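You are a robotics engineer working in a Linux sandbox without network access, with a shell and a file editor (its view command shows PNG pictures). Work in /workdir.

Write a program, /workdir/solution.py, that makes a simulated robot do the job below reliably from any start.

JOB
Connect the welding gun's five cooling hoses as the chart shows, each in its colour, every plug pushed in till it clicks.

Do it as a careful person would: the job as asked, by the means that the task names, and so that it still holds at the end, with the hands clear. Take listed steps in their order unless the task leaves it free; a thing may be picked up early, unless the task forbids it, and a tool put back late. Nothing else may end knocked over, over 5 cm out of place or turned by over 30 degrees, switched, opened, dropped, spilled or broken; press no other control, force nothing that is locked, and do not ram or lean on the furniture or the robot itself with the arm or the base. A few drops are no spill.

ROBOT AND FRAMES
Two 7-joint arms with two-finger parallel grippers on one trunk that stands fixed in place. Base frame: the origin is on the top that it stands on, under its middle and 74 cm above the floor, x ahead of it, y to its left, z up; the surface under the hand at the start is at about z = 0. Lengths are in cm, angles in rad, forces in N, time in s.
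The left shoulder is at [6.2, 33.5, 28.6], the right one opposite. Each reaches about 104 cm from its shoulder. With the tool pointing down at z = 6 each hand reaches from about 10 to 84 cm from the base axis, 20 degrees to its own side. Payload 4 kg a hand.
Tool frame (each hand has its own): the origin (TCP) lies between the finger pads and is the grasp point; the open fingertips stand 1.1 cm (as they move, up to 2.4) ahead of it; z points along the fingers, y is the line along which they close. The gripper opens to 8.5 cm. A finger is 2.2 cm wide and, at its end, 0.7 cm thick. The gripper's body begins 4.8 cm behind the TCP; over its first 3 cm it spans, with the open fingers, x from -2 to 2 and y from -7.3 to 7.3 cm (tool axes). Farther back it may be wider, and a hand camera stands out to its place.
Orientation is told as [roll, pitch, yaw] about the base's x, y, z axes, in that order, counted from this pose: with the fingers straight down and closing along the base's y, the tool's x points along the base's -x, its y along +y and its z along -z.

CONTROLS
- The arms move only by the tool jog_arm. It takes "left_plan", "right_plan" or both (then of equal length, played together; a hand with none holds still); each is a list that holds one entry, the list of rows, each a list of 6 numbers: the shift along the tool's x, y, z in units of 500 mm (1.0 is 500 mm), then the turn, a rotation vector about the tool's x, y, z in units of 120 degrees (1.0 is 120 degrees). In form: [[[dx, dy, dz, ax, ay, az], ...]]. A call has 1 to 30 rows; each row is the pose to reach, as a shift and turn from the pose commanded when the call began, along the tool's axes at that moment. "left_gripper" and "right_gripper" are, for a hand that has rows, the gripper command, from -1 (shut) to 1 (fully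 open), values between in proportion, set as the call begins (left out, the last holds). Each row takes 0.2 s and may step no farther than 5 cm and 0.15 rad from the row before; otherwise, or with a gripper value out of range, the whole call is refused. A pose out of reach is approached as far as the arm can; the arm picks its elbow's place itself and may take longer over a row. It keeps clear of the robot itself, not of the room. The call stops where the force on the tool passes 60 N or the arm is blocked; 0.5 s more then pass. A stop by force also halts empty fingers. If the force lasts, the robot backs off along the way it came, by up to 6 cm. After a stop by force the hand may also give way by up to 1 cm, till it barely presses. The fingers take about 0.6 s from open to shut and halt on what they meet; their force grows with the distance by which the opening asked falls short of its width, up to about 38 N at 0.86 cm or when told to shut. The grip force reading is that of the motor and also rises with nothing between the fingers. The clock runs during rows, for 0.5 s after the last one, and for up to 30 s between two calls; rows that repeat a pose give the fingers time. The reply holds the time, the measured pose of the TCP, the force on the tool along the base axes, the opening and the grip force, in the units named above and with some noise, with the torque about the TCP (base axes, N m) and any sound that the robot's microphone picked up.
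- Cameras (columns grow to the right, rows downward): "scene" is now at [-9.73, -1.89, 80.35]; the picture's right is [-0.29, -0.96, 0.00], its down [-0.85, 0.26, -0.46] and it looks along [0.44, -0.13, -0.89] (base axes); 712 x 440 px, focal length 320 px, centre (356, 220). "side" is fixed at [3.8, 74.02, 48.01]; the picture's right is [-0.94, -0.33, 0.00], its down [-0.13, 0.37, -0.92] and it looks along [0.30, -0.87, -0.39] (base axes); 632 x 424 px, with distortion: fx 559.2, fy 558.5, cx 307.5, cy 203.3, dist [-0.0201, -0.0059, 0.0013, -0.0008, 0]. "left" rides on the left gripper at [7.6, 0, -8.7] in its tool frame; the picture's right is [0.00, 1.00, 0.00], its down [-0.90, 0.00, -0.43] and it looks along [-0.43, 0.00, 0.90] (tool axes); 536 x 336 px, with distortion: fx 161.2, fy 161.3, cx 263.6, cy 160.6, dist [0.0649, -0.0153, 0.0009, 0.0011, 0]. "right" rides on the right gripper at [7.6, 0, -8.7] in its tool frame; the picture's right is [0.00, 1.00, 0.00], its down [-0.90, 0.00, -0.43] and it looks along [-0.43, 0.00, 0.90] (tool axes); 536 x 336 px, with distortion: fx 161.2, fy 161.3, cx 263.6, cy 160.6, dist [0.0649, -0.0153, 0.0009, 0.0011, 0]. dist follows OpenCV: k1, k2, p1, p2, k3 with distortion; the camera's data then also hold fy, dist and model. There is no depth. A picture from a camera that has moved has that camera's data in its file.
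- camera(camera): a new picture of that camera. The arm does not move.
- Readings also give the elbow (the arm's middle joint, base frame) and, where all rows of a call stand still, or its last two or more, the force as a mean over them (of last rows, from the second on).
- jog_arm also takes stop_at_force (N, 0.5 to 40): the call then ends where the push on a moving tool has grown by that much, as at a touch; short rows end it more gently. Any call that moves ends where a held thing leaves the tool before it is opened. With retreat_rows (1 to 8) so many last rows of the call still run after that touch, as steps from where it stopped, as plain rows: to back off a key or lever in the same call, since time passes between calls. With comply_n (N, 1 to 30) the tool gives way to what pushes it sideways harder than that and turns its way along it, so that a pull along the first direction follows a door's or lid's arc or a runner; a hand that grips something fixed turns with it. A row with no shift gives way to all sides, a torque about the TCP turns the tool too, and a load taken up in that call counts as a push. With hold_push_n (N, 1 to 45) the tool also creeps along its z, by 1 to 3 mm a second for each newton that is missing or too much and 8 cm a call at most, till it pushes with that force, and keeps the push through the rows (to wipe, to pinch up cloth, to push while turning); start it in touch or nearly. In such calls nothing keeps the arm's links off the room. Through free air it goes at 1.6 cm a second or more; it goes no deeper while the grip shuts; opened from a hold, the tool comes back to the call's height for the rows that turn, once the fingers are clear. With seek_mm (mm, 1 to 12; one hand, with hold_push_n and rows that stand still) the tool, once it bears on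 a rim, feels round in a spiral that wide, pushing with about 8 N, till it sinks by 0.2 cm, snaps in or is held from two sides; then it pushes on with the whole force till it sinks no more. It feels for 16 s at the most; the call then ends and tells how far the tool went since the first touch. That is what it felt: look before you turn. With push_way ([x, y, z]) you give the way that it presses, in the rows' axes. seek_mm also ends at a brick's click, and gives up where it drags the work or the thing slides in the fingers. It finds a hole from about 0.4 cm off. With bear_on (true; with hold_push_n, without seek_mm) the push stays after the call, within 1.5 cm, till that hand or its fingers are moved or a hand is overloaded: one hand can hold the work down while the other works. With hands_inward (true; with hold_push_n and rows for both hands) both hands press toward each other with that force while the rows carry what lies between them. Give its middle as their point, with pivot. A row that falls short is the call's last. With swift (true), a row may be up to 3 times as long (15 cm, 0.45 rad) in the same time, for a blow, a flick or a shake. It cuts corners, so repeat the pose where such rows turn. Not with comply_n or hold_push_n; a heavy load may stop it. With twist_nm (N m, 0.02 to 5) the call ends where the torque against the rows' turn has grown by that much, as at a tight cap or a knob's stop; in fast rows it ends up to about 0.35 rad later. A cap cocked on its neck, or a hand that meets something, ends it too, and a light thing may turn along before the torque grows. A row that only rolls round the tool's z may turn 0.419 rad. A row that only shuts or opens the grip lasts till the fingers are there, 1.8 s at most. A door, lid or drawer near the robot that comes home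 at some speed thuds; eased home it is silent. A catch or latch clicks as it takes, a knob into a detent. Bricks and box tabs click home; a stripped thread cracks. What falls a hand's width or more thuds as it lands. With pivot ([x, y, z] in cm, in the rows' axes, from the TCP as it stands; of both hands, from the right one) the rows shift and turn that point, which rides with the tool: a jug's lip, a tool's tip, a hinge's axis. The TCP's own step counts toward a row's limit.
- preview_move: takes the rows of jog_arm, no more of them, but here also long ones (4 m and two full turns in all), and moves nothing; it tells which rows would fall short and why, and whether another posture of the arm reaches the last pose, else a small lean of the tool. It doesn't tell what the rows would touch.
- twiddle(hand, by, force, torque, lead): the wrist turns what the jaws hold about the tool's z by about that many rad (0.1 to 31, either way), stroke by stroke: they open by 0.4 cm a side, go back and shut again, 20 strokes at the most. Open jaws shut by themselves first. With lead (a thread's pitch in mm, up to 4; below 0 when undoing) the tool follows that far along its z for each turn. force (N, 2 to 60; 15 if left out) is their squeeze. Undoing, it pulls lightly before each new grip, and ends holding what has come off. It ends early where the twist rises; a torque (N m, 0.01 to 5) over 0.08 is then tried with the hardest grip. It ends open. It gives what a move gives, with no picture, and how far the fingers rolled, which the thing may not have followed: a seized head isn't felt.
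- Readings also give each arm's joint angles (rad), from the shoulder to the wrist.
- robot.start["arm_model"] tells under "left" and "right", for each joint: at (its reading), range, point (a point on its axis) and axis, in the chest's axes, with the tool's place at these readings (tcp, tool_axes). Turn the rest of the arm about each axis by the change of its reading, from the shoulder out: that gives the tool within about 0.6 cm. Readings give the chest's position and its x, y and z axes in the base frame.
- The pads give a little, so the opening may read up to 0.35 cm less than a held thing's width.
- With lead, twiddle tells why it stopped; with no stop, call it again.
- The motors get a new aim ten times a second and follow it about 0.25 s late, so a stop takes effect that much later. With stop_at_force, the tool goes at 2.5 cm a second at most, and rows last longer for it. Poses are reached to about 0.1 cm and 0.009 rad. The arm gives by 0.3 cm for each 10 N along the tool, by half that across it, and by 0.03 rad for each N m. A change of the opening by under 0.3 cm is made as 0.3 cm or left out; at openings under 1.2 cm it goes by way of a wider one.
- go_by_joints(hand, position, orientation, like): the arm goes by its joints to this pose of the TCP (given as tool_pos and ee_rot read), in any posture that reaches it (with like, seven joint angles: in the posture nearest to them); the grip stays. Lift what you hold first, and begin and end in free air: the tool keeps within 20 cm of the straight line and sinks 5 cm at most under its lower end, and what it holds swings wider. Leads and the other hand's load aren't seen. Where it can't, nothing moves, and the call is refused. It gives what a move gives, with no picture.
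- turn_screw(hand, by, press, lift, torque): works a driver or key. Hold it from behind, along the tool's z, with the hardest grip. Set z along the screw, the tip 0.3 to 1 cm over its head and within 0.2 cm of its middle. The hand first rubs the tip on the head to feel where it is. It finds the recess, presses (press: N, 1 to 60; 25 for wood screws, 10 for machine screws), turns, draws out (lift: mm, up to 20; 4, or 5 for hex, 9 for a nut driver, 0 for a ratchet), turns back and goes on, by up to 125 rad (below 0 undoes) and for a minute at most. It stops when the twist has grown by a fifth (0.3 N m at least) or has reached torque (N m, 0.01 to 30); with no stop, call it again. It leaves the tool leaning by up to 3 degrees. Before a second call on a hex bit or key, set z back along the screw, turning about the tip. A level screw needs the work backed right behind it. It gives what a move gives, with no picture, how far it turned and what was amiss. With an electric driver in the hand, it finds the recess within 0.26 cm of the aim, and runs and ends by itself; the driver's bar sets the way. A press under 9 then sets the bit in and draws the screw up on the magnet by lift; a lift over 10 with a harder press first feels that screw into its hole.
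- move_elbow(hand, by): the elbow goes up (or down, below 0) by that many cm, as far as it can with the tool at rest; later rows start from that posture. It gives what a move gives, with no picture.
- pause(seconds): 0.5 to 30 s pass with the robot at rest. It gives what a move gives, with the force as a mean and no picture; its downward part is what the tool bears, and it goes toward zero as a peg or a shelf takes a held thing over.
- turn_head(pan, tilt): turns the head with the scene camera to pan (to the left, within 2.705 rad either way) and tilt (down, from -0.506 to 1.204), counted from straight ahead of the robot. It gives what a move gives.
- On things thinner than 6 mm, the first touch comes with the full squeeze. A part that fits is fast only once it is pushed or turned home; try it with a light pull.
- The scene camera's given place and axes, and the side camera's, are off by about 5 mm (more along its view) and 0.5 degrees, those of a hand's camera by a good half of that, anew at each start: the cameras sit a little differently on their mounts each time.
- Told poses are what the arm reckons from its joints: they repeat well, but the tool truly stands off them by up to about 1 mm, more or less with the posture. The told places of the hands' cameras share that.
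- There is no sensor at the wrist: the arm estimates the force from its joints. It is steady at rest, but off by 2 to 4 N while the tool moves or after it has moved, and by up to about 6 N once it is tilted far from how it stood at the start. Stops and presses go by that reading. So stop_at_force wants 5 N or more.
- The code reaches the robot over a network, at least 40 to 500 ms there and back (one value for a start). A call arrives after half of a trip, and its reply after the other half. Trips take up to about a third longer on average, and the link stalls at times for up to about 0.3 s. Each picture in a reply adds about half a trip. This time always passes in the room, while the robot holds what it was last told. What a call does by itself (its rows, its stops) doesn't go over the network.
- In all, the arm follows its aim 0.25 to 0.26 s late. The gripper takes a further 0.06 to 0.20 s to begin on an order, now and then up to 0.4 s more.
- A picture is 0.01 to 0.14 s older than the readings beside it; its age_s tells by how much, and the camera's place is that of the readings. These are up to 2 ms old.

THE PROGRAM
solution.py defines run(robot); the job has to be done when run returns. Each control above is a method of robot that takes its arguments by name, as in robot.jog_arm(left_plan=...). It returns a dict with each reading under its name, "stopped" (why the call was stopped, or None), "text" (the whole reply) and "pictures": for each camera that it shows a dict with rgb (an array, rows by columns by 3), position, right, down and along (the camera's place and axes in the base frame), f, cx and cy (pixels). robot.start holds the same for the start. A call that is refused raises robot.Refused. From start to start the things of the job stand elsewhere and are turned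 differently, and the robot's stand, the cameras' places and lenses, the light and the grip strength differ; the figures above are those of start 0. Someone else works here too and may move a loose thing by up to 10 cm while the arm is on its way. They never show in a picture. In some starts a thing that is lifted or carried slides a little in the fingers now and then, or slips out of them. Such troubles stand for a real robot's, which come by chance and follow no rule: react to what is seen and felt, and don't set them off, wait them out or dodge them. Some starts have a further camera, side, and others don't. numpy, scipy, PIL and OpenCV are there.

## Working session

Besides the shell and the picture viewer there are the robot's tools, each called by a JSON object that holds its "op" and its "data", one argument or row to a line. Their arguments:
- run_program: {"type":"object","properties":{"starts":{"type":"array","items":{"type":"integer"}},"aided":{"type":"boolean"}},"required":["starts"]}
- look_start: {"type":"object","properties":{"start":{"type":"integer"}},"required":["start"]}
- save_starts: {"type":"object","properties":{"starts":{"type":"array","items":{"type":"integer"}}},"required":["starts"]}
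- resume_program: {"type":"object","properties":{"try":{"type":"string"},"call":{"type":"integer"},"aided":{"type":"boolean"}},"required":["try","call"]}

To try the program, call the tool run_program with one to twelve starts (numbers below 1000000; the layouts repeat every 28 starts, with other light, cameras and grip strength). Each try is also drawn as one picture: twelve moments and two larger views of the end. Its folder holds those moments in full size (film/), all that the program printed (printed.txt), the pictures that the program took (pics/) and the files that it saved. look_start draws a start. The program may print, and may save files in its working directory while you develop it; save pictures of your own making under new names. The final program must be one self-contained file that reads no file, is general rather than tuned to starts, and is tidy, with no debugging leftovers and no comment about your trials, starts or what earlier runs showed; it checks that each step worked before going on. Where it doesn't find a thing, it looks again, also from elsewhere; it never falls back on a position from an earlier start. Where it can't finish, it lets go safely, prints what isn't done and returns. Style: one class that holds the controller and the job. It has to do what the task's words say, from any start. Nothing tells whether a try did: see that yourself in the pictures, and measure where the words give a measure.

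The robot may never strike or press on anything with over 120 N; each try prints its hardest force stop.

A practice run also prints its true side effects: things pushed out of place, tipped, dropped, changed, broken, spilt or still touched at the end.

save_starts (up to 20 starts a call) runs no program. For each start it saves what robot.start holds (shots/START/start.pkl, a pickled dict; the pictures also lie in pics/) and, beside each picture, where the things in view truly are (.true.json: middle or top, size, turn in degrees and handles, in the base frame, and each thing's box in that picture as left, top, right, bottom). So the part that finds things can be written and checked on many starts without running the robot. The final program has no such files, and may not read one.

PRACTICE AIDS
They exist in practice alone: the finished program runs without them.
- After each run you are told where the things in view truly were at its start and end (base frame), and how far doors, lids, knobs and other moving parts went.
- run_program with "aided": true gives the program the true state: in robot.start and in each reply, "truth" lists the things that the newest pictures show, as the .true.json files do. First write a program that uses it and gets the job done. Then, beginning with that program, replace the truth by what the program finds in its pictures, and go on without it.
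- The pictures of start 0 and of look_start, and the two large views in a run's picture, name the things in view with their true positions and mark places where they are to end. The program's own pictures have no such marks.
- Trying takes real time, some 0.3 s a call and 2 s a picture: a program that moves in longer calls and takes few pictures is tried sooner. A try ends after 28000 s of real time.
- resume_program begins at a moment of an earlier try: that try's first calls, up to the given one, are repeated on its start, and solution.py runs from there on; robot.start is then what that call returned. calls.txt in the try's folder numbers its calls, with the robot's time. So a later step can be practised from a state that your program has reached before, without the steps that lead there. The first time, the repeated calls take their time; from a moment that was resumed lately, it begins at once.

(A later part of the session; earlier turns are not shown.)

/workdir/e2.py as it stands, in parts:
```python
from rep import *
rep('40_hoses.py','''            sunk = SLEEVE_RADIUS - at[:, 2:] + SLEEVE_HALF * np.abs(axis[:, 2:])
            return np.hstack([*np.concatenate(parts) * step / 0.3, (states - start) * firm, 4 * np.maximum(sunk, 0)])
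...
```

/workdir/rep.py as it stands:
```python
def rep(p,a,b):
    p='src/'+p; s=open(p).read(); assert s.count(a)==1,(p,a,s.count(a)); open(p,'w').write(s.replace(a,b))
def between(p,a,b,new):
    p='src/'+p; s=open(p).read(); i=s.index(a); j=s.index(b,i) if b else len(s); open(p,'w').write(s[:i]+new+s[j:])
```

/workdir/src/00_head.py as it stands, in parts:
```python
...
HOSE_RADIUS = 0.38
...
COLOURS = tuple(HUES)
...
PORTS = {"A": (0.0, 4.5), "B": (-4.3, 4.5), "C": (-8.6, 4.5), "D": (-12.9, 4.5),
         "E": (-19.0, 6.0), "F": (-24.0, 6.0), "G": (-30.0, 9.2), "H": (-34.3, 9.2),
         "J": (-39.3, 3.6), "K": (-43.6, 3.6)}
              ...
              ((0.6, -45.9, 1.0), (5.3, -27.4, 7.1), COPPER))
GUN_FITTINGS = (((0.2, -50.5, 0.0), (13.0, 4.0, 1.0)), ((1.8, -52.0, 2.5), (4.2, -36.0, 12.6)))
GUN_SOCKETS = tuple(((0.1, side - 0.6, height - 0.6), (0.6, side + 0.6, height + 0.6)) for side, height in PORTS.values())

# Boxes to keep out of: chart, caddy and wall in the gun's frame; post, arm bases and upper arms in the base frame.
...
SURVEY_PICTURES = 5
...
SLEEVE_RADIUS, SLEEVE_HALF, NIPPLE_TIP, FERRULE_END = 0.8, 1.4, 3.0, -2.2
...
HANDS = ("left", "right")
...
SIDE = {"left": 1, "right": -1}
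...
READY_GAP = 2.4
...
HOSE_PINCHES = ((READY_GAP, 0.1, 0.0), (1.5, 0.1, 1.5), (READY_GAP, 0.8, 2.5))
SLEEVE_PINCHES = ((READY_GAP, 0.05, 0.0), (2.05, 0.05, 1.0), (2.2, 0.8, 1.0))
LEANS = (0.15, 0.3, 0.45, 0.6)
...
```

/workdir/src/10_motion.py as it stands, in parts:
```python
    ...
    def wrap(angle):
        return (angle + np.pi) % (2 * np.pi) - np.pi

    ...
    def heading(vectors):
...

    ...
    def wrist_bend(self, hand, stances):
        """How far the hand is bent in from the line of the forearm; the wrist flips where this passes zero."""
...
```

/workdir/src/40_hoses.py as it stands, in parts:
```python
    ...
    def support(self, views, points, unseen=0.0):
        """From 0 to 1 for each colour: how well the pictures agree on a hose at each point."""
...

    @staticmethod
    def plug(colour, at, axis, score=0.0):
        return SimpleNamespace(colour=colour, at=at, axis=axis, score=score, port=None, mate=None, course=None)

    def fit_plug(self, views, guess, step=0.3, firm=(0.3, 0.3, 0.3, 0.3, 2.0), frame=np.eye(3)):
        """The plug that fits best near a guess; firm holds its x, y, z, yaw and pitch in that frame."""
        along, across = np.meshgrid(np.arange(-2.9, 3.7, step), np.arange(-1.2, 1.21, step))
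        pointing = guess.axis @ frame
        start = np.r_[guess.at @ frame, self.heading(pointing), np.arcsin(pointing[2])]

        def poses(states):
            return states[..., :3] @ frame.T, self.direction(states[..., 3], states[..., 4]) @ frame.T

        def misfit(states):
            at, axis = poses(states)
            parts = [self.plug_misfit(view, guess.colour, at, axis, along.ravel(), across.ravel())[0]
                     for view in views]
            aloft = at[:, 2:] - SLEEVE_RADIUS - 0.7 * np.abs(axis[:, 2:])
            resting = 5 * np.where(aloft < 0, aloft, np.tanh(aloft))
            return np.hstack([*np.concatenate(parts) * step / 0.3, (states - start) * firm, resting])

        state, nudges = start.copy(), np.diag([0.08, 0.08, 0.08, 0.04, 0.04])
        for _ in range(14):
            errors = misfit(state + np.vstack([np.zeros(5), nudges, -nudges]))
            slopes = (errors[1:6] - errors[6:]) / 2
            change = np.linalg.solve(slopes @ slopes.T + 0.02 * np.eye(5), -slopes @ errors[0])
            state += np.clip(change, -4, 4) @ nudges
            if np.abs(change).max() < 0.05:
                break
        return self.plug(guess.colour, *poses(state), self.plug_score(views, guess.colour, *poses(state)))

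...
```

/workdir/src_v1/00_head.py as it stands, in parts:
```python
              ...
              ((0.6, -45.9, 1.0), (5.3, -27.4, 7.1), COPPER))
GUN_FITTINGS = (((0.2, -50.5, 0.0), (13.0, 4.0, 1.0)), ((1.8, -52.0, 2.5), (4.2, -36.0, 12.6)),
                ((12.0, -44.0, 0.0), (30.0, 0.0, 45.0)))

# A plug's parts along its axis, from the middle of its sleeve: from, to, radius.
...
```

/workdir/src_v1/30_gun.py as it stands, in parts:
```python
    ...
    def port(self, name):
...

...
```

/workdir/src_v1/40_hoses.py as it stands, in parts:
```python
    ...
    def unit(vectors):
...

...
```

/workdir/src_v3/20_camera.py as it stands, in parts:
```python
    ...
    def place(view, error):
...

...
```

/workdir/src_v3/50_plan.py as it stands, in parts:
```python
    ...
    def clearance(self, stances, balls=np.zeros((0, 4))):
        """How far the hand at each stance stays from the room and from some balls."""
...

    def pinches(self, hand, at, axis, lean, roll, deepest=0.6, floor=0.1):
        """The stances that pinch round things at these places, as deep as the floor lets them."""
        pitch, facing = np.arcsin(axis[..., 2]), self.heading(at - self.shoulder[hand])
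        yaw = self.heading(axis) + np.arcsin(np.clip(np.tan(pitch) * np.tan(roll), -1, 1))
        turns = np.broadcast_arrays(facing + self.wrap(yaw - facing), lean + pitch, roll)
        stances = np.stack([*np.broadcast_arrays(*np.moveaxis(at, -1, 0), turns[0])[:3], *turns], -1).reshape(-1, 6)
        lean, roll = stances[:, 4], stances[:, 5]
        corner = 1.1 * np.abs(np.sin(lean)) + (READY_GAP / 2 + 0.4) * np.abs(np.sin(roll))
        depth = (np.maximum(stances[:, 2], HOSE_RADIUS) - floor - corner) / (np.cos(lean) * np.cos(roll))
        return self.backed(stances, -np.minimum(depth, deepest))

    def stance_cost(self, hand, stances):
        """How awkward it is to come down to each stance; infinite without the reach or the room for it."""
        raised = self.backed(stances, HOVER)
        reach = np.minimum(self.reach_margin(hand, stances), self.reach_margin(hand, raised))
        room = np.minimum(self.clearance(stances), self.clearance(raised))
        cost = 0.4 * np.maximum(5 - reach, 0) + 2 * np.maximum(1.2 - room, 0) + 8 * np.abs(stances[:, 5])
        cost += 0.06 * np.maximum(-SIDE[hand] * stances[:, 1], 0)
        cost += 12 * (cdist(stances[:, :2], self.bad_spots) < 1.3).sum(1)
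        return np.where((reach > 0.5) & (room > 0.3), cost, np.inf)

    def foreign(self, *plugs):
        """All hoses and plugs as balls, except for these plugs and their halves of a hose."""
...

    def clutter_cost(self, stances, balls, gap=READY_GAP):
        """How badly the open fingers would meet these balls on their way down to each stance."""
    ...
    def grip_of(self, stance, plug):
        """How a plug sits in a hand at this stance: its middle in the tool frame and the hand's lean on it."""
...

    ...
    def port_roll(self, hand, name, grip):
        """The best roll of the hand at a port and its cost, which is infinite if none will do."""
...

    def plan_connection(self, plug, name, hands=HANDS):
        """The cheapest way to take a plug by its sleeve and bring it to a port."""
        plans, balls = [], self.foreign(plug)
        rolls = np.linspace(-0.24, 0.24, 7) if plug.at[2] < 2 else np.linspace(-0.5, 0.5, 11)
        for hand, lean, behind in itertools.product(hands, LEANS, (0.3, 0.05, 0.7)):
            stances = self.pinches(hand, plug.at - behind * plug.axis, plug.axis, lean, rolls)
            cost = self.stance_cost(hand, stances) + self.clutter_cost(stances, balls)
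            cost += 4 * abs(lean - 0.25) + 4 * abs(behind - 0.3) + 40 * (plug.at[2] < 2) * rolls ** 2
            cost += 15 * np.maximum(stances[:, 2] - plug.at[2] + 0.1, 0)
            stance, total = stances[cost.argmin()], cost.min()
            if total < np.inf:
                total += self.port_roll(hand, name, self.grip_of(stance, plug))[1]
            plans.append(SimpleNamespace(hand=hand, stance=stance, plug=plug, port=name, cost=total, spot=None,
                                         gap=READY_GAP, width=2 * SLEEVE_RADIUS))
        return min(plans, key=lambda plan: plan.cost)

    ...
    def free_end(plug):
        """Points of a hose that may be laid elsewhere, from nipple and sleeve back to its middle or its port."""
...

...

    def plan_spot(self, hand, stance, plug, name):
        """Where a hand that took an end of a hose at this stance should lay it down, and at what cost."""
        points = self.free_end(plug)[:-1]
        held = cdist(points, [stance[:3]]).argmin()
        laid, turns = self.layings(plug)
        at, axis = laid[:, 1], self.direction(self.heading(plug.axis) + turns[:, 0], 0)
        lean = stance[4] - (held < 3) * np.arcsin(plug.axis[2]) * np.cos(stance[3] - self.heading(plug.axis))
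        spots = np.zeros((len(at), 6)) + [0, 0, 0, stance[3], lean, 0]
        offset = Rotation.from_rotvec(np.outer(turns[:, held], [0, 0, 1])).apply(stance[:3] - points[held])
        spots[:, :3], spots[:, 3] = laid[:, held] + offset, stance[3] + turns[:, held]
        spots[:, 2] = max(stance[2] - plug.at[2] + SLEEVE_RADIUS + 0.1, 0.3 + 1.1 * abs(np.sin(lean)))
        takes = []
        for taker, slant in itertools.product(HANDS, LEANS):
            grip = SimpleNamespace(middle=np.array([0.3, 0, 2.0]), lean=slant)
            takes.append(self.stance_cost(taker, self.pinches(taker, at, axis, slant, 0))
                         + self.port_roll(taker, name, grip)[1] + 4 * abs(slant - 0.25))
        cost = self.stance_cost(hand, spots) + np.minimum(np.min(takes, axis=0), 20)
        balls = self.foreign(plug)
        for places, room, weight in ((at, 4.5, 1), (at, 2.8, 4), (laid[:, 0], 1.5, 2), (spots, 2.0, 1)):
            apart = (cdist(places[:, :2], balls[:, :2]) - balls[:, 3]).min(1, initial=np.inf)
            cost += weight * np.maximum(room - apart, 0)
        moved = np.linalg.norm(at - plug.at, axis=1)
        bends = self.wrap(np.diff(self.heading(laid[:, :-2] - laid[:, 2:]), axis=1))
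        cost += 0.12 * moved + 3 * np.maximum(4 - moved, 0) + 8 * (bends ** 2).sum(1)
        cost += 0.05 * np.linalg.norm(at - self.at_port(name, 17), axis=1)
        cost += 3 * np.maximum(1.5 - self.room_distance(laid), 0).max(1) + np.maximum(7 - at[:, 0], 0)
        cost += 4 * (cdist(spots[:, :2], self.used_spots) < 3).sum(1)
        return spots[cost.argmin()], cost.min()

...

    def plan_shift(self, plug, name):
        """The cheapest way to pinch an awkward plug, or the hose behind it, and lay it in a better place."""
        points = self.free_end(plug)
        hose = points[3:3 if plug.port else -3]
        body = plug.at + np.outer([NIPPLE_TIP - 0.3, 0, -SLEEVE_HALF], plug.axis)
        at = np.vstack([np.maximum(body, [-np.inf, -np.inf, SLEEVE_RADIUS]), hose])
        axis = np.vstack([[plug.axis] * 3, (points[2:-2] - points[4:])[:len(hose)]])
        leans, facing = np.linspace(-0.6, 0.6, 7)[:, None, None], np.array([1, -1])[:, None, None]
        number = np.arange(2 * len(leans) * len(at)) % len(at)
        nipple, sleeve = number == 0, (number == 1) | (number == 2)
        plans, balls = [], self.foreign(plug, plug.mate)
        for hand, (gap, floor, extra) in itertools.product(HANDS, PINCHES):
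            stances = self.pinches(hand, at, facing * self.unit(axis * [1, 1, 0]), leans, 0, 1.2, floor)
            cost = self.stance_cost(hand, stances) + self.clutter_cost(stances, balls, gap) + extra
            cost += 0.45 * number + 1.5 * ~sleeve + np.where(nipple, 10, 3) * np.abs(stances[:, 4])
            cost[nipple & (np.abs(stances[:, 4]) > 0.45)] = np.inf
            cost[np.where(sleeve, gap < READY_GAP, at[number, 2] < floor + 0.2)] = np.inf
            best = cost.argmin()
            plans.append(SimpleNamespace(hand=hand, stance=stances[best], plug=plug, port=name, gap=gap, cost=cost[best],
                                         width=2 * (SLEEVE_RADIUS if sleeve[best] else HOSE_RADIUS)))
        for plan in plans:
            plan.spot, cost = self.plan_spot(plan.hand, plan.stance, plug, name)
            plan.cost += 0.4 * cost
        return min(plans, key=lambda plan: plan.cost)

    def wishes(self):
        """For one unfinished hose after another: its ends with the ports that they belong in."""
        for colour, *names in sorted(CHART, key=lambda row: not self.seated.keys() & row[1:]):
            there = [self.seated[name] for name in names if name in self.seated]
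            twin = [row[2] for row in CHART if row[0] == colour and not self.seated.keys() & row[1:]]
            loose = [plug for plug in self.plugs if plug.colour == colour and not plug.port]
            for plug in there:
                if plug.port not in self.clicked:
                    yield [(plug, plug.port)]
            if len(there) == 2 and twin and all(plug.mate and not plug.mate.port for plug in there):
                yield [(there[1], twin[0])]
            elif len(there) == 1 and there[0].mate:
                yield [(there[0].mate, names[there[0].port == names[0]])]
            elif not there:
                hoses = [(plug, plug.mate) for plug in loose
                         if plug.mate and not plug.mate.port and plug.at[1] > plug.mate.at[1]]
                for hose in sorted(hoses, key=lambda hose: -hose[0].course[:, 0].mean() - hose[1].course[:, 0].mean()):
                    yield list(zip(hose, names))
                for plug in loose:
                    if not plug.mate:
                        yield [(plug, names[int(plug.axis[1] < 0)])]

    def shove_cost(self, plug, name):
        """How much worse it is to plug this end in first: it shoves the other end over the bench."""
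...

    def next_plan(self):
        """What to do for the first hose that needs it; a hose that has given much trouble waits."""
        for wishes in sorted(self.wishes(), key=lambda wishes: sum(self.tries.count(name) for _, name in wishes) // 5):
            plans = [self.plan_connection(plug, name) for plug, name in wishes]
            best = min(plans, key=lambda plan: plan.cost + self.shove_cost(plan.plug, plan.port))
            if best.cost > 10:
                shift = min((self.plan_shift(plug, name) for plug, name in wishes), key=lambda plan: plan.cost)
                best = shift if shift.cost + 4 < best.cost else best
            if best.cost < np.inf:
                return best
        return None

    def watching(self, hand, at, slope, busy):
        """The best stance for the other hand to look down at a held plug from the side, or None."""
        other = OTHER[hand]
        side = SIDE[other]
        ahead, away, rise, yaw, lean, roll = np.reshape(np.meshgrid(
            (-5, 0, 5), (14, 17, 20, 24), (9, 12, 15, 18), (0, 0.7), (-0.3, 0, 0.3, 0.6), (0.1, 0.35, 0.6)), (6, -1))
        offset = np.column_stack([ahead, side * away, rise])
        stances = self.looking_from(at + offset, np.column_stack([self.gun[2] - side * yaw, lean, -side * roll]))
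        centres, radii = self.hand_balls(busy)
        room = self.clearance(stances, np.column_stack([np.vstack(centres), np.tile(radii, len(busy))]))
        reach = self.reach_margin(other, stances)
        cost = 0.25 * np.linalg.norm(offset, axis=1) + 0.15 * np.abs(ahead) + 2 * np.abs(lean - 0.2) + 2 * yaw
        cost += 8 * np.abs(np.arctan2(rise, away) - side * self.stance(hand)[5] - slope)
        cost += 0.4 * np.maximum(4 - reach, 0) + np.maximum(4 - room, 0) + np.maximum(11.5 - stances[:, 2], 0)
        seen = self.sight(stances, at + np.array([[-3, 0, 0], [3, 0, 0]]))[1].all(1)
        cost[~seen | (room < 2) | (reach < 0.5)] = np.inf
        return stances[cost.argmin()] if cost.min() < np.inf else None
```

```bash
cd /workdir; cat t_miss.py t_grav.py crop.py; ls runs; du -sh runs; df -h /workdir | tail -1; head -c 600 solution.py
```

```text
from off import *
for a in sys.argv[1:]:
    run,only=a.split(':'); S=surveys(run)
    for k in only.split(','):
        V=S['survey'+k]; J=job(); J.gun=V[0].gun; J.views=[prep(J,v) for v in V]; J.clicked=set(PORTS)
        cands=[]; orig=J.fit_plug
        def fp(*a,**k):
            r=orig(*a,**k); cands.append(r); return r
        J.fit_plug=fp; J.read_survey(0.7); T=true_plugs(J.views); print(run,k,report(J))
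        for t in T:
            if not any(p.true is t and np.linalg.norm(p.at-t.at)<0.45 for p in J.plugs):
                f=orig(J.views,J.plug(t.colour,t.at,t.axis))
                print('  true',t.colour,J.to_gun(t.at),'score at truth %.2f'%J.plug_score(J.views,t.colour,t.at,t.axis),'fit %.2f'%f.score,f.at-t.at,'cands',[(round(float(c.score),2),(c.at-t.at).round(1).tolist()) for c in cands if c.colour==t.colour and np.linalg.norm(c.at-t.at)<2.5])
        print('  ghosts',sorted([(c.colour[0],round(float(c.score),2)) for c in cands if min([np.linalg.norm(c.at-t.at) for t in T if t.colour==c.colour],default=9)>1.3],key=lambda x:-x[1])[:4])
from off import *
import off
rng=np.random.default_rng(0); D=[]
for run in sys.argv[1:]:
    for k,(tag,V) in enumerate(surveys(run).items()):
        if k%2: continue
        J=job(); J.gun=V[0].gun; J.views=[prep(J,v) for v in V]
        for t in true_plugs(J.views):
            if J.to_gun(t.at)[0]>-3 and t.at[2]>3: continue
            g=J.plug(t.colour,t.at+rng.normal(0,0.2,3)+[0,0,0.3],t.axis); row=[t.at[2]]
            for w in (0.01,3,5,8):
                off.G['GRAV']=w; f=J.fit_plug(J.views,g); row+=[np.linalg.norm((f.at-t.at)[:2]),f.at[2]-t.at[2],f.score,np.arcsin(f.axis[2])-np.arcsin(t.axis[2])]
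            D.append(row)
        for v in V:
            for k in ('hues','free','rgb'): vars(v).pop(k,None)
D=np.array(D); np.save('v/grav.npy',D)
for name,m in (('lying',D[:,0]<1.1),('raised',D[:,0]>=1.1)):
    for i,w in enumerate((0,3,5,8)):
        e=D[m,1+4*i:5+4*i]; print(name,m.sum(),w,'xy',np.percentile(e[:,0],[50,90,98]),'z',np.percentile(e[:,1],[2,50,90,98]),'score',np.percentile(e[:,2],[2,10]),'pitch',np.percentile(e[:,3],[2,50,98]))
print(D[D[:,0]>=1.1][:,[0,2,6,10,14]])
# crop.py RUN first_view count gx gy gz [half]: crops round a gun-frame point
from off import *
run,n0,cnt=sys.argv[1],int(sys.argv[2]),int(sys.argv[3]); p=np.array(list(map(float,sys.argv[4:7]))); half=int(sys.argv[7]) if len(sys.argv)>7 else 40
J=job(); ims=[]
for n in range(n0,n0+cnt):
    v=lv(f'runs/{run}/view{n:03d}.pkl'); J.gun=v.gun; c=J.project(v,J.from_gun(p))
    im=cv2.getRectSubPix(v.rgb[...,::-1].astype(np.uint8),(2*half,2*half),tuple(np.clip(c,-500,1500).tolist()))
    im=cv2.resize(im,(300,300),interpolation=cv2.INTER_CUBIC); cv2.putText(im,f'{n} {c.round().tolist()}',(4,14),0,0.5,(0,255,0),1); cv2.drawMarker(im,(150,150),(0,255,0),0,6); ims.append(im)
while len(ims)%5: ims.append(0*ims[0])
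cv2.imwrite('v/a.png',np.vstack([np.hstack(ims[i:i+5]) for i in range(0,len(ims),5)]))
002_start1
003_start0
004_start0
005_start0
006_start0
007_start0
008_start6
009_start0
009_start2
009_start3
009_start6
010_start3
010_start6
011_start0
011_start3
011_start5
011_start6
012_start1
012_start10
012_start11
012_start12
012_start13
012_start2
012_start4
012_start5
012_start6
012_start7
012_start8
012_start9
2.5G	runs
/dev/vda        252G  3.9G   78G   5% /
"""Connects the five cooling hoses of the welding gun as its chart shows.

Each round looks the bench over with both hand cameras and then does one thing:
it plugs in one end of a hose, or lays an awkward end where it can be taken well.

Lengths are in cm, angles in rad and forces in N.  A "stance" of a hand is
[x, y, z, yaw, lean, roll]: the place of the fingertips, the heading of what
they hold, how far they point forward along it and how far they roll round it.
"""
import itertools
from types import SimpleNamespace

import cv2
import numpy as np
from scipy.optimize import least_squares
from
```

```bash
cd /workdir; grep -n "PINCHES" src_v3/*.py; for s in 1 2 4 5 6 7 8 9 10 11 12 13; do echo "## $s"; grep '^== survey' runs/012_start$s/log.txt | grep '!' | sed 's/array//g; s/, /,/g' | awk '{o=$2; for(i=5;i<=NF;i++){ if ($i ~ /!/) {o=o" "$i; if ($i=="!MISS") {i++; o=o" "$i}}}; print o}' | cut -c1-200; done
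```

```text
src_v3/00_head.py:73:PINCHES = ((READY_GAP, 0.1, 0.0), (1.5, 0.1, 1.5), (READY_GAP, 0.8, 2.5))
src_v3/50_plan.py:179:        for hand, (gap, floor, extra) in itertools.product(HANDS, PINCHES):
## 1
survey0 r0.74[-21.5,-53.8,1.2]!0.5 r0.93[-7.5,2.8,1.0]!lone b0.94[-2.7,-59.3,1.2]!0.5 !MISS r[-19.4,-53.5,0.9]
survey1 r0.93[-7.5,2.8,0.9]!lone !MISS r[-19.4,-53.5,0.9]
survey2 r0.93[-7.5,2.8,1.0]!lone !MISS r[-19.4,-53.5,0.9]
survey3 r0.93[-7.5,2.8,1.0]!lone b0.94[-2.7,-59.4,1.2]!0.5 !MISS r[-19.4,-53.5,0.9]
survey4 r0.93[-7.5,2.8,1.0]!lone b0.93[-2.7,-59.4,1.3]!0.5 !MISS r[-19.4,-53.5,0.9]
survey5 r0.72[-21.5,-53.8,1.2]!0.5 r0.94[-7.5,2.8,1.0]!lone y0.80[-0.5,-38.5,1.2]!0.5 !MISS r[-19.4,-53.5,0.9]
survey6 r0.75[-21.5,-53.8,1.2]!0.5 r0.93[-7.5,2.8,0.9]!lone b0.92[-7.1,-60.4,1.2]!0.5 y0.79[-0.5,-38.5,1.2]!0.5 !MISS r[-19.3,-53.5,0.9]
survey7 r0.93[-25.4,3.7,0.9]!pair r0.93[-7.5,2.8,0.9]!pair !MISS r[-21.5,-54.0,0.8] !MISS r[-19.3,-53.5,0.9]
survey8 r0.74[-21.5,-53.9,1.2]!0.5 r0.93[-7.5,2.8,0.9]!lone y0.71[-8.9,-10.9,0.9]!5.2 !MISS y[-0.4,-38.4,0.8] !MISS r[-19.4,-53.5,0.9]
survey9 r0.93[-7.5,2.8,0.9]!lone !MISS r[-19.4,-53.5,0.9]
survey10 r0.73[-21.5,-53.8,1.3]!0.5 r0.93[-7.5,2.8,0.9]!lone b0.94[-10.1,-56.0,1.1]!lone y0.70[-0.5,-38.0,1.1]!0.6 !MISS b[-22.4,-11.2,0.8] !MISS r[-19.4,-53.5,0.9]
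survey11 r0.70[-21.5,-53.9,1.3]!0.5 r0.94[-7.5,2.8,0.9]!lone J!pair b0.94[-10.1,-56.0,1.1]!pair y0.73[-8.9,-11.0,0.9]!5.2 !MISS b[-22.4,-11.2,0.8] !MISS b[-20.3,-8.4,0.9] !MISS y[-0.4,-38.4,0.8] !MISS
survey12 r0.93[-7.5,2.8,0.9]!lone J!pair b0.93[-10.1,-56.0,1.1]!pair y0.73[-8.9,-10.9,1.0]!5.2 !MISS b[-22.4,-11.2,0.8] !MISS b[-20.3,-8.4,0.9] !MISS y[-0.4,-38.4,0.8] !MISS r[-19.4,-53.5,0.9]
survey13 r0.73[-21.5,-53.8,1.3]!0.5 r0.93[-7.5,2.8,1.0]!lone b0.94[-10.1,-56.0,1.1]!lone y0.71[-8.9,-10.8,1.0]!5.0 !MISS b[-22.4,-11.2,0.8] !MISS y[-0.4,-38.4,0.8] !MISS r[-19.3,-53.5,0.9]
survey14 r0.72[-21.5,-53.9,1.2]!0.5 r0.93[-7.5,2.8,0.9]!lone b0.94[-10.1,-56.1,1.1]!lone y0.72[-0.5,-38.0,1.1]!0.5 !MISS b[-22.4,-11.2,0.8] !MISS r[-19.3,-53.5,0.9]
survey15 r0.93[-7.5,2.8,1.0]!lone b0.94[-10.1,-56.0,1.1]!lone y0.70[-9.0,-10.8,1.1]!5.0 !MISS b[-22.4,-11.2,0.8] !MISS y[-0.4,-38.4,0.8] !MISS r[-19.3,-53.5,0.9]
survey16 r0.74[-21.6,-53.8,1.2]!0.5 r0.93[-7.5,2.8,0.9]!lone b0.94[-10.2,-56.0,1.1]!lone y0.72[-8.9,-10.8,0.8]!5.1 !MISS b[-22.4,-11.2,0.8] !MISS y[-0.4,-38.4,0.8] !MISS r[-19.4,-53.5,0.9]
survey17 J!pair b0.94[-10.1,-56.1,1.1]!pair !MISS b[-22.5,-11.2,0.8] !MISS b[-20.5,-7.8,0.9]
survey18 J!pair b0.94[-10.1,-56.0,1.1]!pair y0.75[-15.5,-22.9,0.8]!16.9 y0.73[-16.6,-18.6,0.8]!12.4 !MISS b[-22.5,-11.2,0.8] !MISS b[-20.4,-7.6,0.9] !MISS y[-8.6,-38.6,0.8]
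survey19 b0.93[-10.1,-56.0,1.1]!lone y0.74[-15.3,-23.5,0.9]!16.5 !MISS b[-22.5,-11.2,0.8]
survey20 b0.94[-10.2,-56.0,1.1]!lone !MISS b[-22.5,-11.2,0.8]
survey22 y0.75[-15.9,-22.1,0.8]!16.0 !MISS y[-8.6,-38.6,0.8]
## 2
survey0 r0.96[-24.4,2.7,0.9]!pair r0.94[-17.2,2.8,1.0]!pair r0.94[-12.9,-53.9,1.0]!pair r0.93[-7.1,-54.3,1.0]!pair
survey2 b0.90[-15.8,-3.7,1.1]!lone !MISS b[-34.3,-42.3,0.8]
survey3 b0.90[-15.7,-3.7,1.1]!lone !MISS b[-36.6,-43.6,0.8]
survey4 b0.90[-15.8,-3.7,1.1]!lone !MISS b[-36.6,-43.6,0.8]
survey5 b0.90[-15.8,-3.5,1.1]!lone !MISS b[-36.7,-43.6,0.8]
survey6 b0.89[-15.8,-3.5,1.1]!lone !MISS b[-36.7,-43.6,0.8]
survey7 b0.93[-21.0,0.3,1.1]!lone !MISS b[-39.3,-43.0,0.9]
survey8 r0.96[-24.4,2.8,1.0]!lone r0.92[-16.2,-54.2,1.0]!lone b0.93[-21.0,0.3,1.1]!lone !MISS b[-39.3,-43.0,0.9]
survey9 b0.94[-16.6,-2.0,1.0]!lone !MISS b[-40.5,-42.5,0.9]
survey10 b0.91[-13.7,-4.3,0.9]!lone !MISS b[-41.2,-42.2,0.9]
survey11 b0.94[-36.5,-46.6,1.0]!lone !MISS b[-11.4,-7.0,0.8]
survey12 b0.93[-36.5,-46.7,0.9]!lone !MISS b[-11.4,-7.0,0.8]
survey14 b0.95[-30.6,-49.9,0.8]!lone !MISS b[-11.0,-7.2,0.8]
## 4
## 5
## 6
survey8 r0.92[-17.8,-50.1,0.8]!lone r0.93[-16.9,7.8,1.0]!lone
survey11 b0.82[-28.4,-42.4,1.2]!0.5
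survey14 b0.82[-28.4,-42.4,1.2]!0.5
survey15 b0.86[-28.9,-39.8,1.3]!0.5
survey16 b0.77[-35.9,-34.7,1.3]!0.5
survey17 b0.73[-38.5,-31.7,1.8]!1.1
survey18 b0.80[-38.8,-31.9,1.7]!0.9
survey19 b0.77[-38.7,-31.8,1.6]!0.8
survey20 b0.75[-38.7,-31.8,1.6]!0.8
survey21 C!lone !MISS b[-38.8,-30.3,0.8]
## 7
## 8
survey0 b0.96[-4.3,-55.3,0.9]!lone y0.81[-2.5,-11.9,1.0]!7.3 !MISS b[-2.0,-8.4,0.8] !MISS y[-0.1,-38.5,0.8]
survey1 b0.95[-4.3,-55.3,0.9]!lone y0.76[-2.9,-22.4,0.8]!16.7 !MISS b[-2.0,-8.4,0.8] !MISS y[-0.2,-39.4,0.8]
survey3 r0.96[-26.2,2.2,0.9]!lone !MISS r[-24.1,-55.8,0.8]
survey5 r0.95[-2.0,5.0,0.8]!lone !MISS r[-23.0,-48.4,0.9]
survey6 r0.95[-1.5,5.0,0.8]!lone !MISS r[-22.8,-48.5,0.9]
survey7 r0.95[-1.5,5.0,0.8]!lone !MISS r[-22.8,-48.5,0.9]
survey8 r0.95[-1.5,5.0,0.8]!lone !MISS r[-22.8,-48.5,0.9]
## 9
survey0 r0.97[-19.1,7.8,0.8]!lone r0.93[-22.0,-48.2,1.1]!lone
survey2 r0.97[-19.1,7.9,0.8]!lone r0.93[-22.1,-48.3,1.1]!lone
survey4 J!lone !MISS b[-15.0,-4.3,0.9]
survey5 B!lone !MISS r[-18.3,-47.5,0.9]
survey6 B!lone !MISS r[-18.5,-49.0,0.9]
survey7 B!lone !MISS r[-17.0,-51.9,1.2]
survey8 B!lone b0.85[-25.1,-39.0,1.3]!0.6 !MISS r[-21.7,-51.8,0.9]
survey9 B!lone !MISS r[-16.2,-52.4,0.8]
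survey10 B!lone !MISS r[-16.2,-52.4,0.8]
survey11 B!lone !MISS r[-16.3,-52.4,0.8]
survey12 B!lone !MISS r[-15.3,-52.7,0.8]
survey13 A(0.80)!pair B!pair r0.89[-15.5,-51.2,1.0]!lone C!lone !MISS b[-20.9,-42.7,0.9] !MISS r[-18.8,-47.3,1.0]
survey14 K!lone !MISS r[-17.4,-48.1,0.9]
survey15 B!lone !MISS r[-19.3,-52.3,0.8]
survey17 H!lone !MISS r[-58.4,-35.0,-0.1]
survey18 H!lone !MISS r[-58.4,-34.9,-0.1]
survey19 H!lone !MISS r[-58.4,-34.9,-0.1]
survey20 r0.59[-36.3,-35.9,1.9]!22.2
survey21 H!lone !MISS r[-58.1,-34.7,-0.1]
survey22 H!lone !MISS r[-58.1,-34.7,-0.1]
survey23 H!lone !MISS r[-58.1,-34.7,-0.1]
survey24 H!lone !MISS r[-58.1,-34.7,-0.1]
survey25 H!lone !MISS r[-58.1,-34.7,-0.1]
## 10
survey12 y0.76[-1.7,-3.6,1.0]!0.5
survey13 y0.77[-1.7,-3.5,0.9]!0.5
survey14 y0.76[-1.7,-3.5,0.8]!0.5
survey17 y0.68[-1.2,-16.6,0.4]!13.5
## 11
survey1 b0.94[-13.3,-56.5,0.7]!lone y0.86[-1.9,-30.3,1.5]!0.7 !MISS b[-4.3,-10.4,0.8]
survey9 r0.94[-16.1,7.4,1.0]!lone r0.92[-18.3,-50.5,0.9]!lone
## 12
survey6 y0.93[-2.3,-1.3,1.7]!1.0
survey7 y0.93[-2.3,-1.3,1.7]!1.0 y0.73[-2.1,-30.4,2.0]!5.5
survey8 y0.85[-1.9,-35.6,1.2]!lone !MISS y[-2.3,-1.8,0.8]
survey9 y0.93[-2.3,-1.3,1.7]!1.0
survey10 y0.94[-2.3,-1.3,1.7]!1.1
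survey11 y0.94[-2.3,-1.3,1.7]!1.0
survey12 r0.77[-26.7,-1.8,1.6]!1.0 y0.93[-2.3,-1.3,1.7]!1.0
survey13 r0.93[-24.2,-59.9,0.8]!lone y0.94[-2.3,-1.3,1.7]!1.0 !MISS r[-27.2,-2.0,0.8]
survey14 r0.94[-24.2,-59.9,0.9]!lone y0.94[-2.4,-1.3,1.7]!1.1 !MISS r[-27.3,-2.0,0.8]
survey15 r0.93[-24.2,-59.9,0.8]!lone y0.92[-2.3,-1.3,1.7]!1.0 !MISS r[-27.3,-2.0,0.8]
survey16 r0.70[-30.8,-1.8,1.5]!0.9 y0.93[-2.3,-1.3,1.7]!1.1
survey17 r0.92[-7.9,-53.6,1.0]!lone y0.93[-2.3,-1.3,1.7]!1.1 !MISS r[-36.8,-4.2,0.8]
survey18 H!lone y0.93[-2.3,-1.3,1.7]!1.0 !MISS r[-45.0,-1.4,0.8]
survey19 H!lone y0.94[-2.3,-1.3,1.7]!1.0 !MISS r[-45.0,-1.4,0.8]
survey20 H!lone y0.93[-2.3,-1.3,1.7]!1.0 y0.73[-2.1,-30.4,2.0]!5.5 !MISS r[-45.0,-1.4,0.8]
survey21 H!lone y0.93[-2.3,-1.3,1.7]!1.0 y0.72[-2.1,-30.7,2.2]!5.3 !MISS r[-45.0,-1.4,0.8]
survey22 H!lone y0.93[-2.3,-1.3,1.7]!1.1 !MISS r[-45.0,-1.4,0.8]
## 13
```

```bash
cd /workdir; cat > e3.py <<'EOF'
from rep import *
rep('00_head.py','''GUN_FITTINGS = (((0.2, -50.5, 0.0), (13.0, 4.0, 1.0)), ((1.8, -52.0, 2.5), (4.2, -36.0, 12.6)))
GUN_SOCKETS = tuple(((0.1, side - 0.6, height - 0.6), (0.6, side + 0.6, height + 0.6)) for side, height in PORTS.values())
''','''GUN_FITTINGS = (((0.2, -50.5, 0.0), (13.0, 4.0, 1.0)), ((1.8, -52.0, 2.5), (4.2, -36.0, 12.6)),
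                ((0.1, -44.2, 3.0), (0.6, 0.6, 6.6)))
''')
rep('00_head.py','''SLEEVE_PINCHES = ((READY_GAP, 0.05, 0.0), (2.05, 0.05, 1.0), (2.2, 0.8, 1.0))''',
'''SLEEVE_PINCHES = ((READY_GAP, 0.05, 0.0), (2.05, 0.05, 1.0), (2.2, 0.7, 1.0))''')
rep('50_plan.py','''deepest=0.6, floor=0.1):''','''deepest=0.6, floor=0.1, gap=READY_GAP):''')
rep('50_plan.py','''(READY_GAP / 2 + 0.4) * np.abs(np.sin(roll))
        depth''','''(gap / 2 + 0.4) * np.abs(np.sin(roll))
        depth''')
rep('50_plan.py','''        cost += 0.06 * np.maximum(-SIDE[hand] * stances[:, 1], 0)
        cost += 12''','''        cost += 0.06 * np.maximum(-SIDE[hand] * stances[:, 1], 0)
        cost += 5 * np.maximum(0.35 - self.wrist_bend(hand, stances), 0)
        cost += 12''')
between('50_plan.py','    def plan_connection(','    @staticmethod\n    def free_end','''    @staticmethod
    def cheapest(kind, hand, stances, costs, plug, name, gap=READY_GAP, width=2 * SLEEVE_RADIUS):
        """A plan for the cheapest of some stances."""
        best = costs.argmin()
        return SimpleNamespace(kind=kind, hand=hand, stance=stances[best], cost=costs[best], plug=plug, port=name,
                               gap=gap, width=np.broadcast_to(width, costs.shape)[best], spot=None)

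    def plan_connection(self, hand, plug, name):
        """The cheapest way for a hand to take a plug by its sleeve and bring it to a port."""
        plans, balls = [], self.foreign(plug)
        rolls = np.linspace(-0.24, 0.24, 7) if plug.at[2] < 2 else np.linspace(-0.5, 0.5, 11)
        for lean, behind in itertools.product(LEANS, (0.3, 0.05, 0.7)):
            stances = self.pinches(hand, plug.at - behind * plug.axis, plug.axis, lean, rolls)
            cost = self.stance_cost(hand, stances) + self.clutter_cost(stances, balls)
            cost += 4 * abs(lean - 0.25) + 4 * abs(behind - 0.3) + 40 * (plug.at[2] < 2) * rolls ** 2
            cost += 15 * np.maximum(stances[:, 2] - plug.at[2] + 0.1, 0)
            plan = self.cheapest("connect", hand, stances, cost, plug, name)
            if plan.cost < np.inf:
                plan.cost += self.port_roll(hand, name, self.grip_of(plan.stance, plug))[1]
            plans.append(plan)
        return min(plans, key=lambda plan: plan.cost)

''')
rep('50_plan.py','''    def plan_spot(self, hand, stance, plug, name):
        """Where a hand that took an end of a hose at this stance should lay it down, and at what cost."""''',
'''    def plan_spot(self, hand, stance, plug, name, takers=HANDS):
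        """Where a hand that took an end of a hose at this stance should lay it down for these hands, and the cost."""''')
rep('50_plan.py','itertools.product(HANDS, LEANS):\n            grip','itertools.product(takers, LEANS):\n            grip')
rep('50_plan.py','''        cost = self.stance_cost(hand, spots) + np.minimum(np.min(takes, axis=0), 20)
''','''        cost = self.stance_cost(hand, spots) + np.minimum(np.min(takes, axis=0), 20)
        cost += 10 * np.maximum(0.5 - self.clearance((stance + spots) / 2 + [0, 0, 3, 0, 0, 0]), 0)
''')
rep('50_plan.py','''        bends = self.wrap(np.diff(self.heading(laid[:, :-2] - laid[:, 2:]), axis=1))
        cost += 0.12 * moved + 3 * np.maximum(4 - moved, 0) + 8 * (bends ** 2).sum(1)
''','''        bent = (self.wrap(np.diff(self.heading(laid[:, :-2] - laid[:, 2:]), axis=1)) ** 2).sum(1)
        cost += 0.12 * moved + 3 * np.maximum(4 - moved, 0) + 6 * len(takers) * (bent - bent.min())
''')
rep('50_plan.py','''.max(1) + np.maximum(7 - at[:, 0], 0)
''','''.max(1)
        cost += np.maximum(7 - at[:, 0], 0) + np.maximum(-laid[..., 0].min(1), 0)
''')
between('50_plan.py','    def plan_shift(','    def wishes','''    def plan_regrip(self, hand, plug, name):
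        """The cheapest way for a hand to take a sleeve however it can be had, and lay it down for a better grip."""
        lean, roll, behind = np.reshape(np.meshgrid(
            (-0.3, 0, 0.3, 0.6), (0, -0.2, 0.2, -0.35, 0.35, -0.5, 0.5), (-0.5, 0.2, 0.9)), (3, -1))
        at = plug.at + np.outer(0.8 * lean - behind, plug.axis)
        plans, balls = [], self.foreign(plug)
        for gap, floor, extra in SLEEVE_PINCHES:
            stances = self.pinches(hand, at, plug.axis, lean, roll, 0.6, floor, gap)
            bite = max(plug.at[2], SLEEVE_RADIUS) - floor - (gap / 2 + 0.4) * np.abs(np.sin(roll))
            cost = self.stance_cost(hand, stances) + self.clutter_cost(stances, balls, gap) + extra
            cost += 10 * np.maximum(0.35 - bite, 0) + 2 * np.abs(behind - 0.2) + 2 * np.abs(lean - 0.15)
            plans.append(self.cheapest("regrip", hand, stances, np.where(bite > 0, cost, np.inf), plug, name, gap))
        return self.with_spot(min(plans, key=lambda plan: plan.cost), [hand])

    def plan_shift(self, hand, plug, name):
        """The cheapest way for a hand to pinch an awkward plug, or the hose behind it, and lay it in a better place."""
        points = self.free_end(plug)
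        hose = points[3:3 if plug.port else -3]
        body = plug.at + np.outer([NIPPLE_TIP - 0.3, 0, -SLEEVE_HALF], plug.axis)
        at = np.vstack([np.maximum(body, [-np.inf, -np.inf, SLEEVE_RADIUS]), hose])
        axis = np.vstack([[plug.axis] * 3, (points[2:-2] - points[4:])[:len(hose)]])
        leans, facing = np.linspace(-0.6, 0.6, 7)[:, None, None], np.array([1, -1])[:, None, None]
        number = np.arange(2 * len(leans) * len(at)) % len(at)
        nipple, sleeve = number == 0, (number == 1) | (number == 2)
        shown = self.support(self.views, at)[:, COLOURS.index(plug.colour)]
        doubt = np.r_[[0 if plug.score else np.inf] * 3, 30 * np.maximum(0.65 - shown[3:], 0)]
        plans, balls = [], self.foreign(plug, plug.mate)
        for gap, floor, extra in HOSE_PINCHES:
            stances = self.pinches(hand, at, facing * self.unit(axis * [1, 1, 0]), leans, 0, 1.2, floor)
            cost = self.stance_cost(hand, stances) + self.clutter_cost(stances, balls, gap) + extra + doubt[number]
            cost += 0.45 * number + 1.5 * ~sleeve + np.where(nipple, 10, 3) * np.abs(stances[:, 4])
            cost[nipple & (np.abs(stances[:, 4]) > 0.45)] = np.inf
            cost[np.where(sleeve, gap < READY_GAP, at[number, 2] < floor + 0.2)] = np.inf
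            width = 2 * np.where(sleeve, SLEEVE_RADIUS, HOSE_RADIUS)
            plans.append(self.cheapest("shift", hand, stances, cost, plug, name, gap, width))
        return self.with_spot(min(plans, key=lambda plan: plan.cost), HANDS)

    def with_spot(self, plan, takers):
        if plan.cost < np.inf:
            plan.spot, cost = self.plan_spot(plan.hand, plan.stance, plan.plug, plan.port, takers)
            plan.cost += 0.4 * cost
        return plan

''')
rep('50_plan.py','''            if len(there) == 2 and twin and all(plug.mate and not plug.mate.port for plug in there):
                yield [(there[1], twin[0])]
''','''            if len(there) == 2 and twin and all(plug.mate and not plug.mate.port for plug in there):
                if len(self.views) > 2 * SURVEY_PICTURES:
                    yield [(there[1], twin[0])]
''')
between('50_plan.py','    def next_plan(','    def watching','''    def best_plan(self, wishes):
        """The best thing to do about some plugs: the simplest that will do, by chance after much trouble."""
        best, least = None, np.inf
        whim = 2.0 * max(sum(self.tries.count(name) for _, name in wishes) - 2, 0)
        for planner, extra, enough in ((self.plan_connection, 0, 5), (self.plan_regrip, 2, 10), (self.plan_shift, 5, 0)):
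            for hand, (plug, name) in itertools.product(HANDS, wishes):
                if plug.score or planner == self.plan_shift:
                    plan = planner(hand, plug, name)
                    cost = plan.cost + extra + self.shove_cost(plug, name) + self.chance.uniform(0, whim)
                    if cost < least:
                        best, least = plan, cost
            if best and best.cost + whim < enough:
                break
        return best

    def next_plan(self):
        """What to do for the first hose that needs it; a hose that has given much trouble waits."""
        for wishes in sorted(self.wishes(), key=lambda wishes: sum(self.tries.count(name) for _, name in wishes) // 5):
            if plan := self.best_plan(wishes):
                return plan
        return None

''')
rep('40_hoses.py','firm=(0.3, 0.3, 0.3, 0.3, 2.0)','firm=(0.3, 0.3, 0.3, 0.3, 10)')
EOF
python3 e3.py; cat lv.py; ls cache
```

```text
import pickle, glob, cv2, numpy as np
from types import SimpleNamespace
def lv(f):
    d=pickle.load(open(f,'rb')); d['rgb']=cv2.imdecode(d['rgb'],1).astype(np.float32); v=SimpleNamespace(**d); v.file=f
    v.things=(v.truth['things'] if isinstance(v.truth,dict) else v.truth) if v.truth else []
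    return v
def views(run): return [lv(f) for f in sorted(glob.glob(f'runs/{run}/view*.pkl'))]
def save(v,f,scale=1,flip=True):
    im=v.rgb[...,::-1].astype(np.uint8)
    if flip and v.camera in('left','right'): pass
    cv2.imwrite(f,cv2.resize(im,None,fx=scale,fy=scale,interpolation=cv2.INTER_CUBIC))
012_start10.pkl
012_start12.pkl
012_start2.pkl
012_start5.pkl
012_start6.pkl
012_start7.pkl
012_start8.pkl
012_start9.pkl
```

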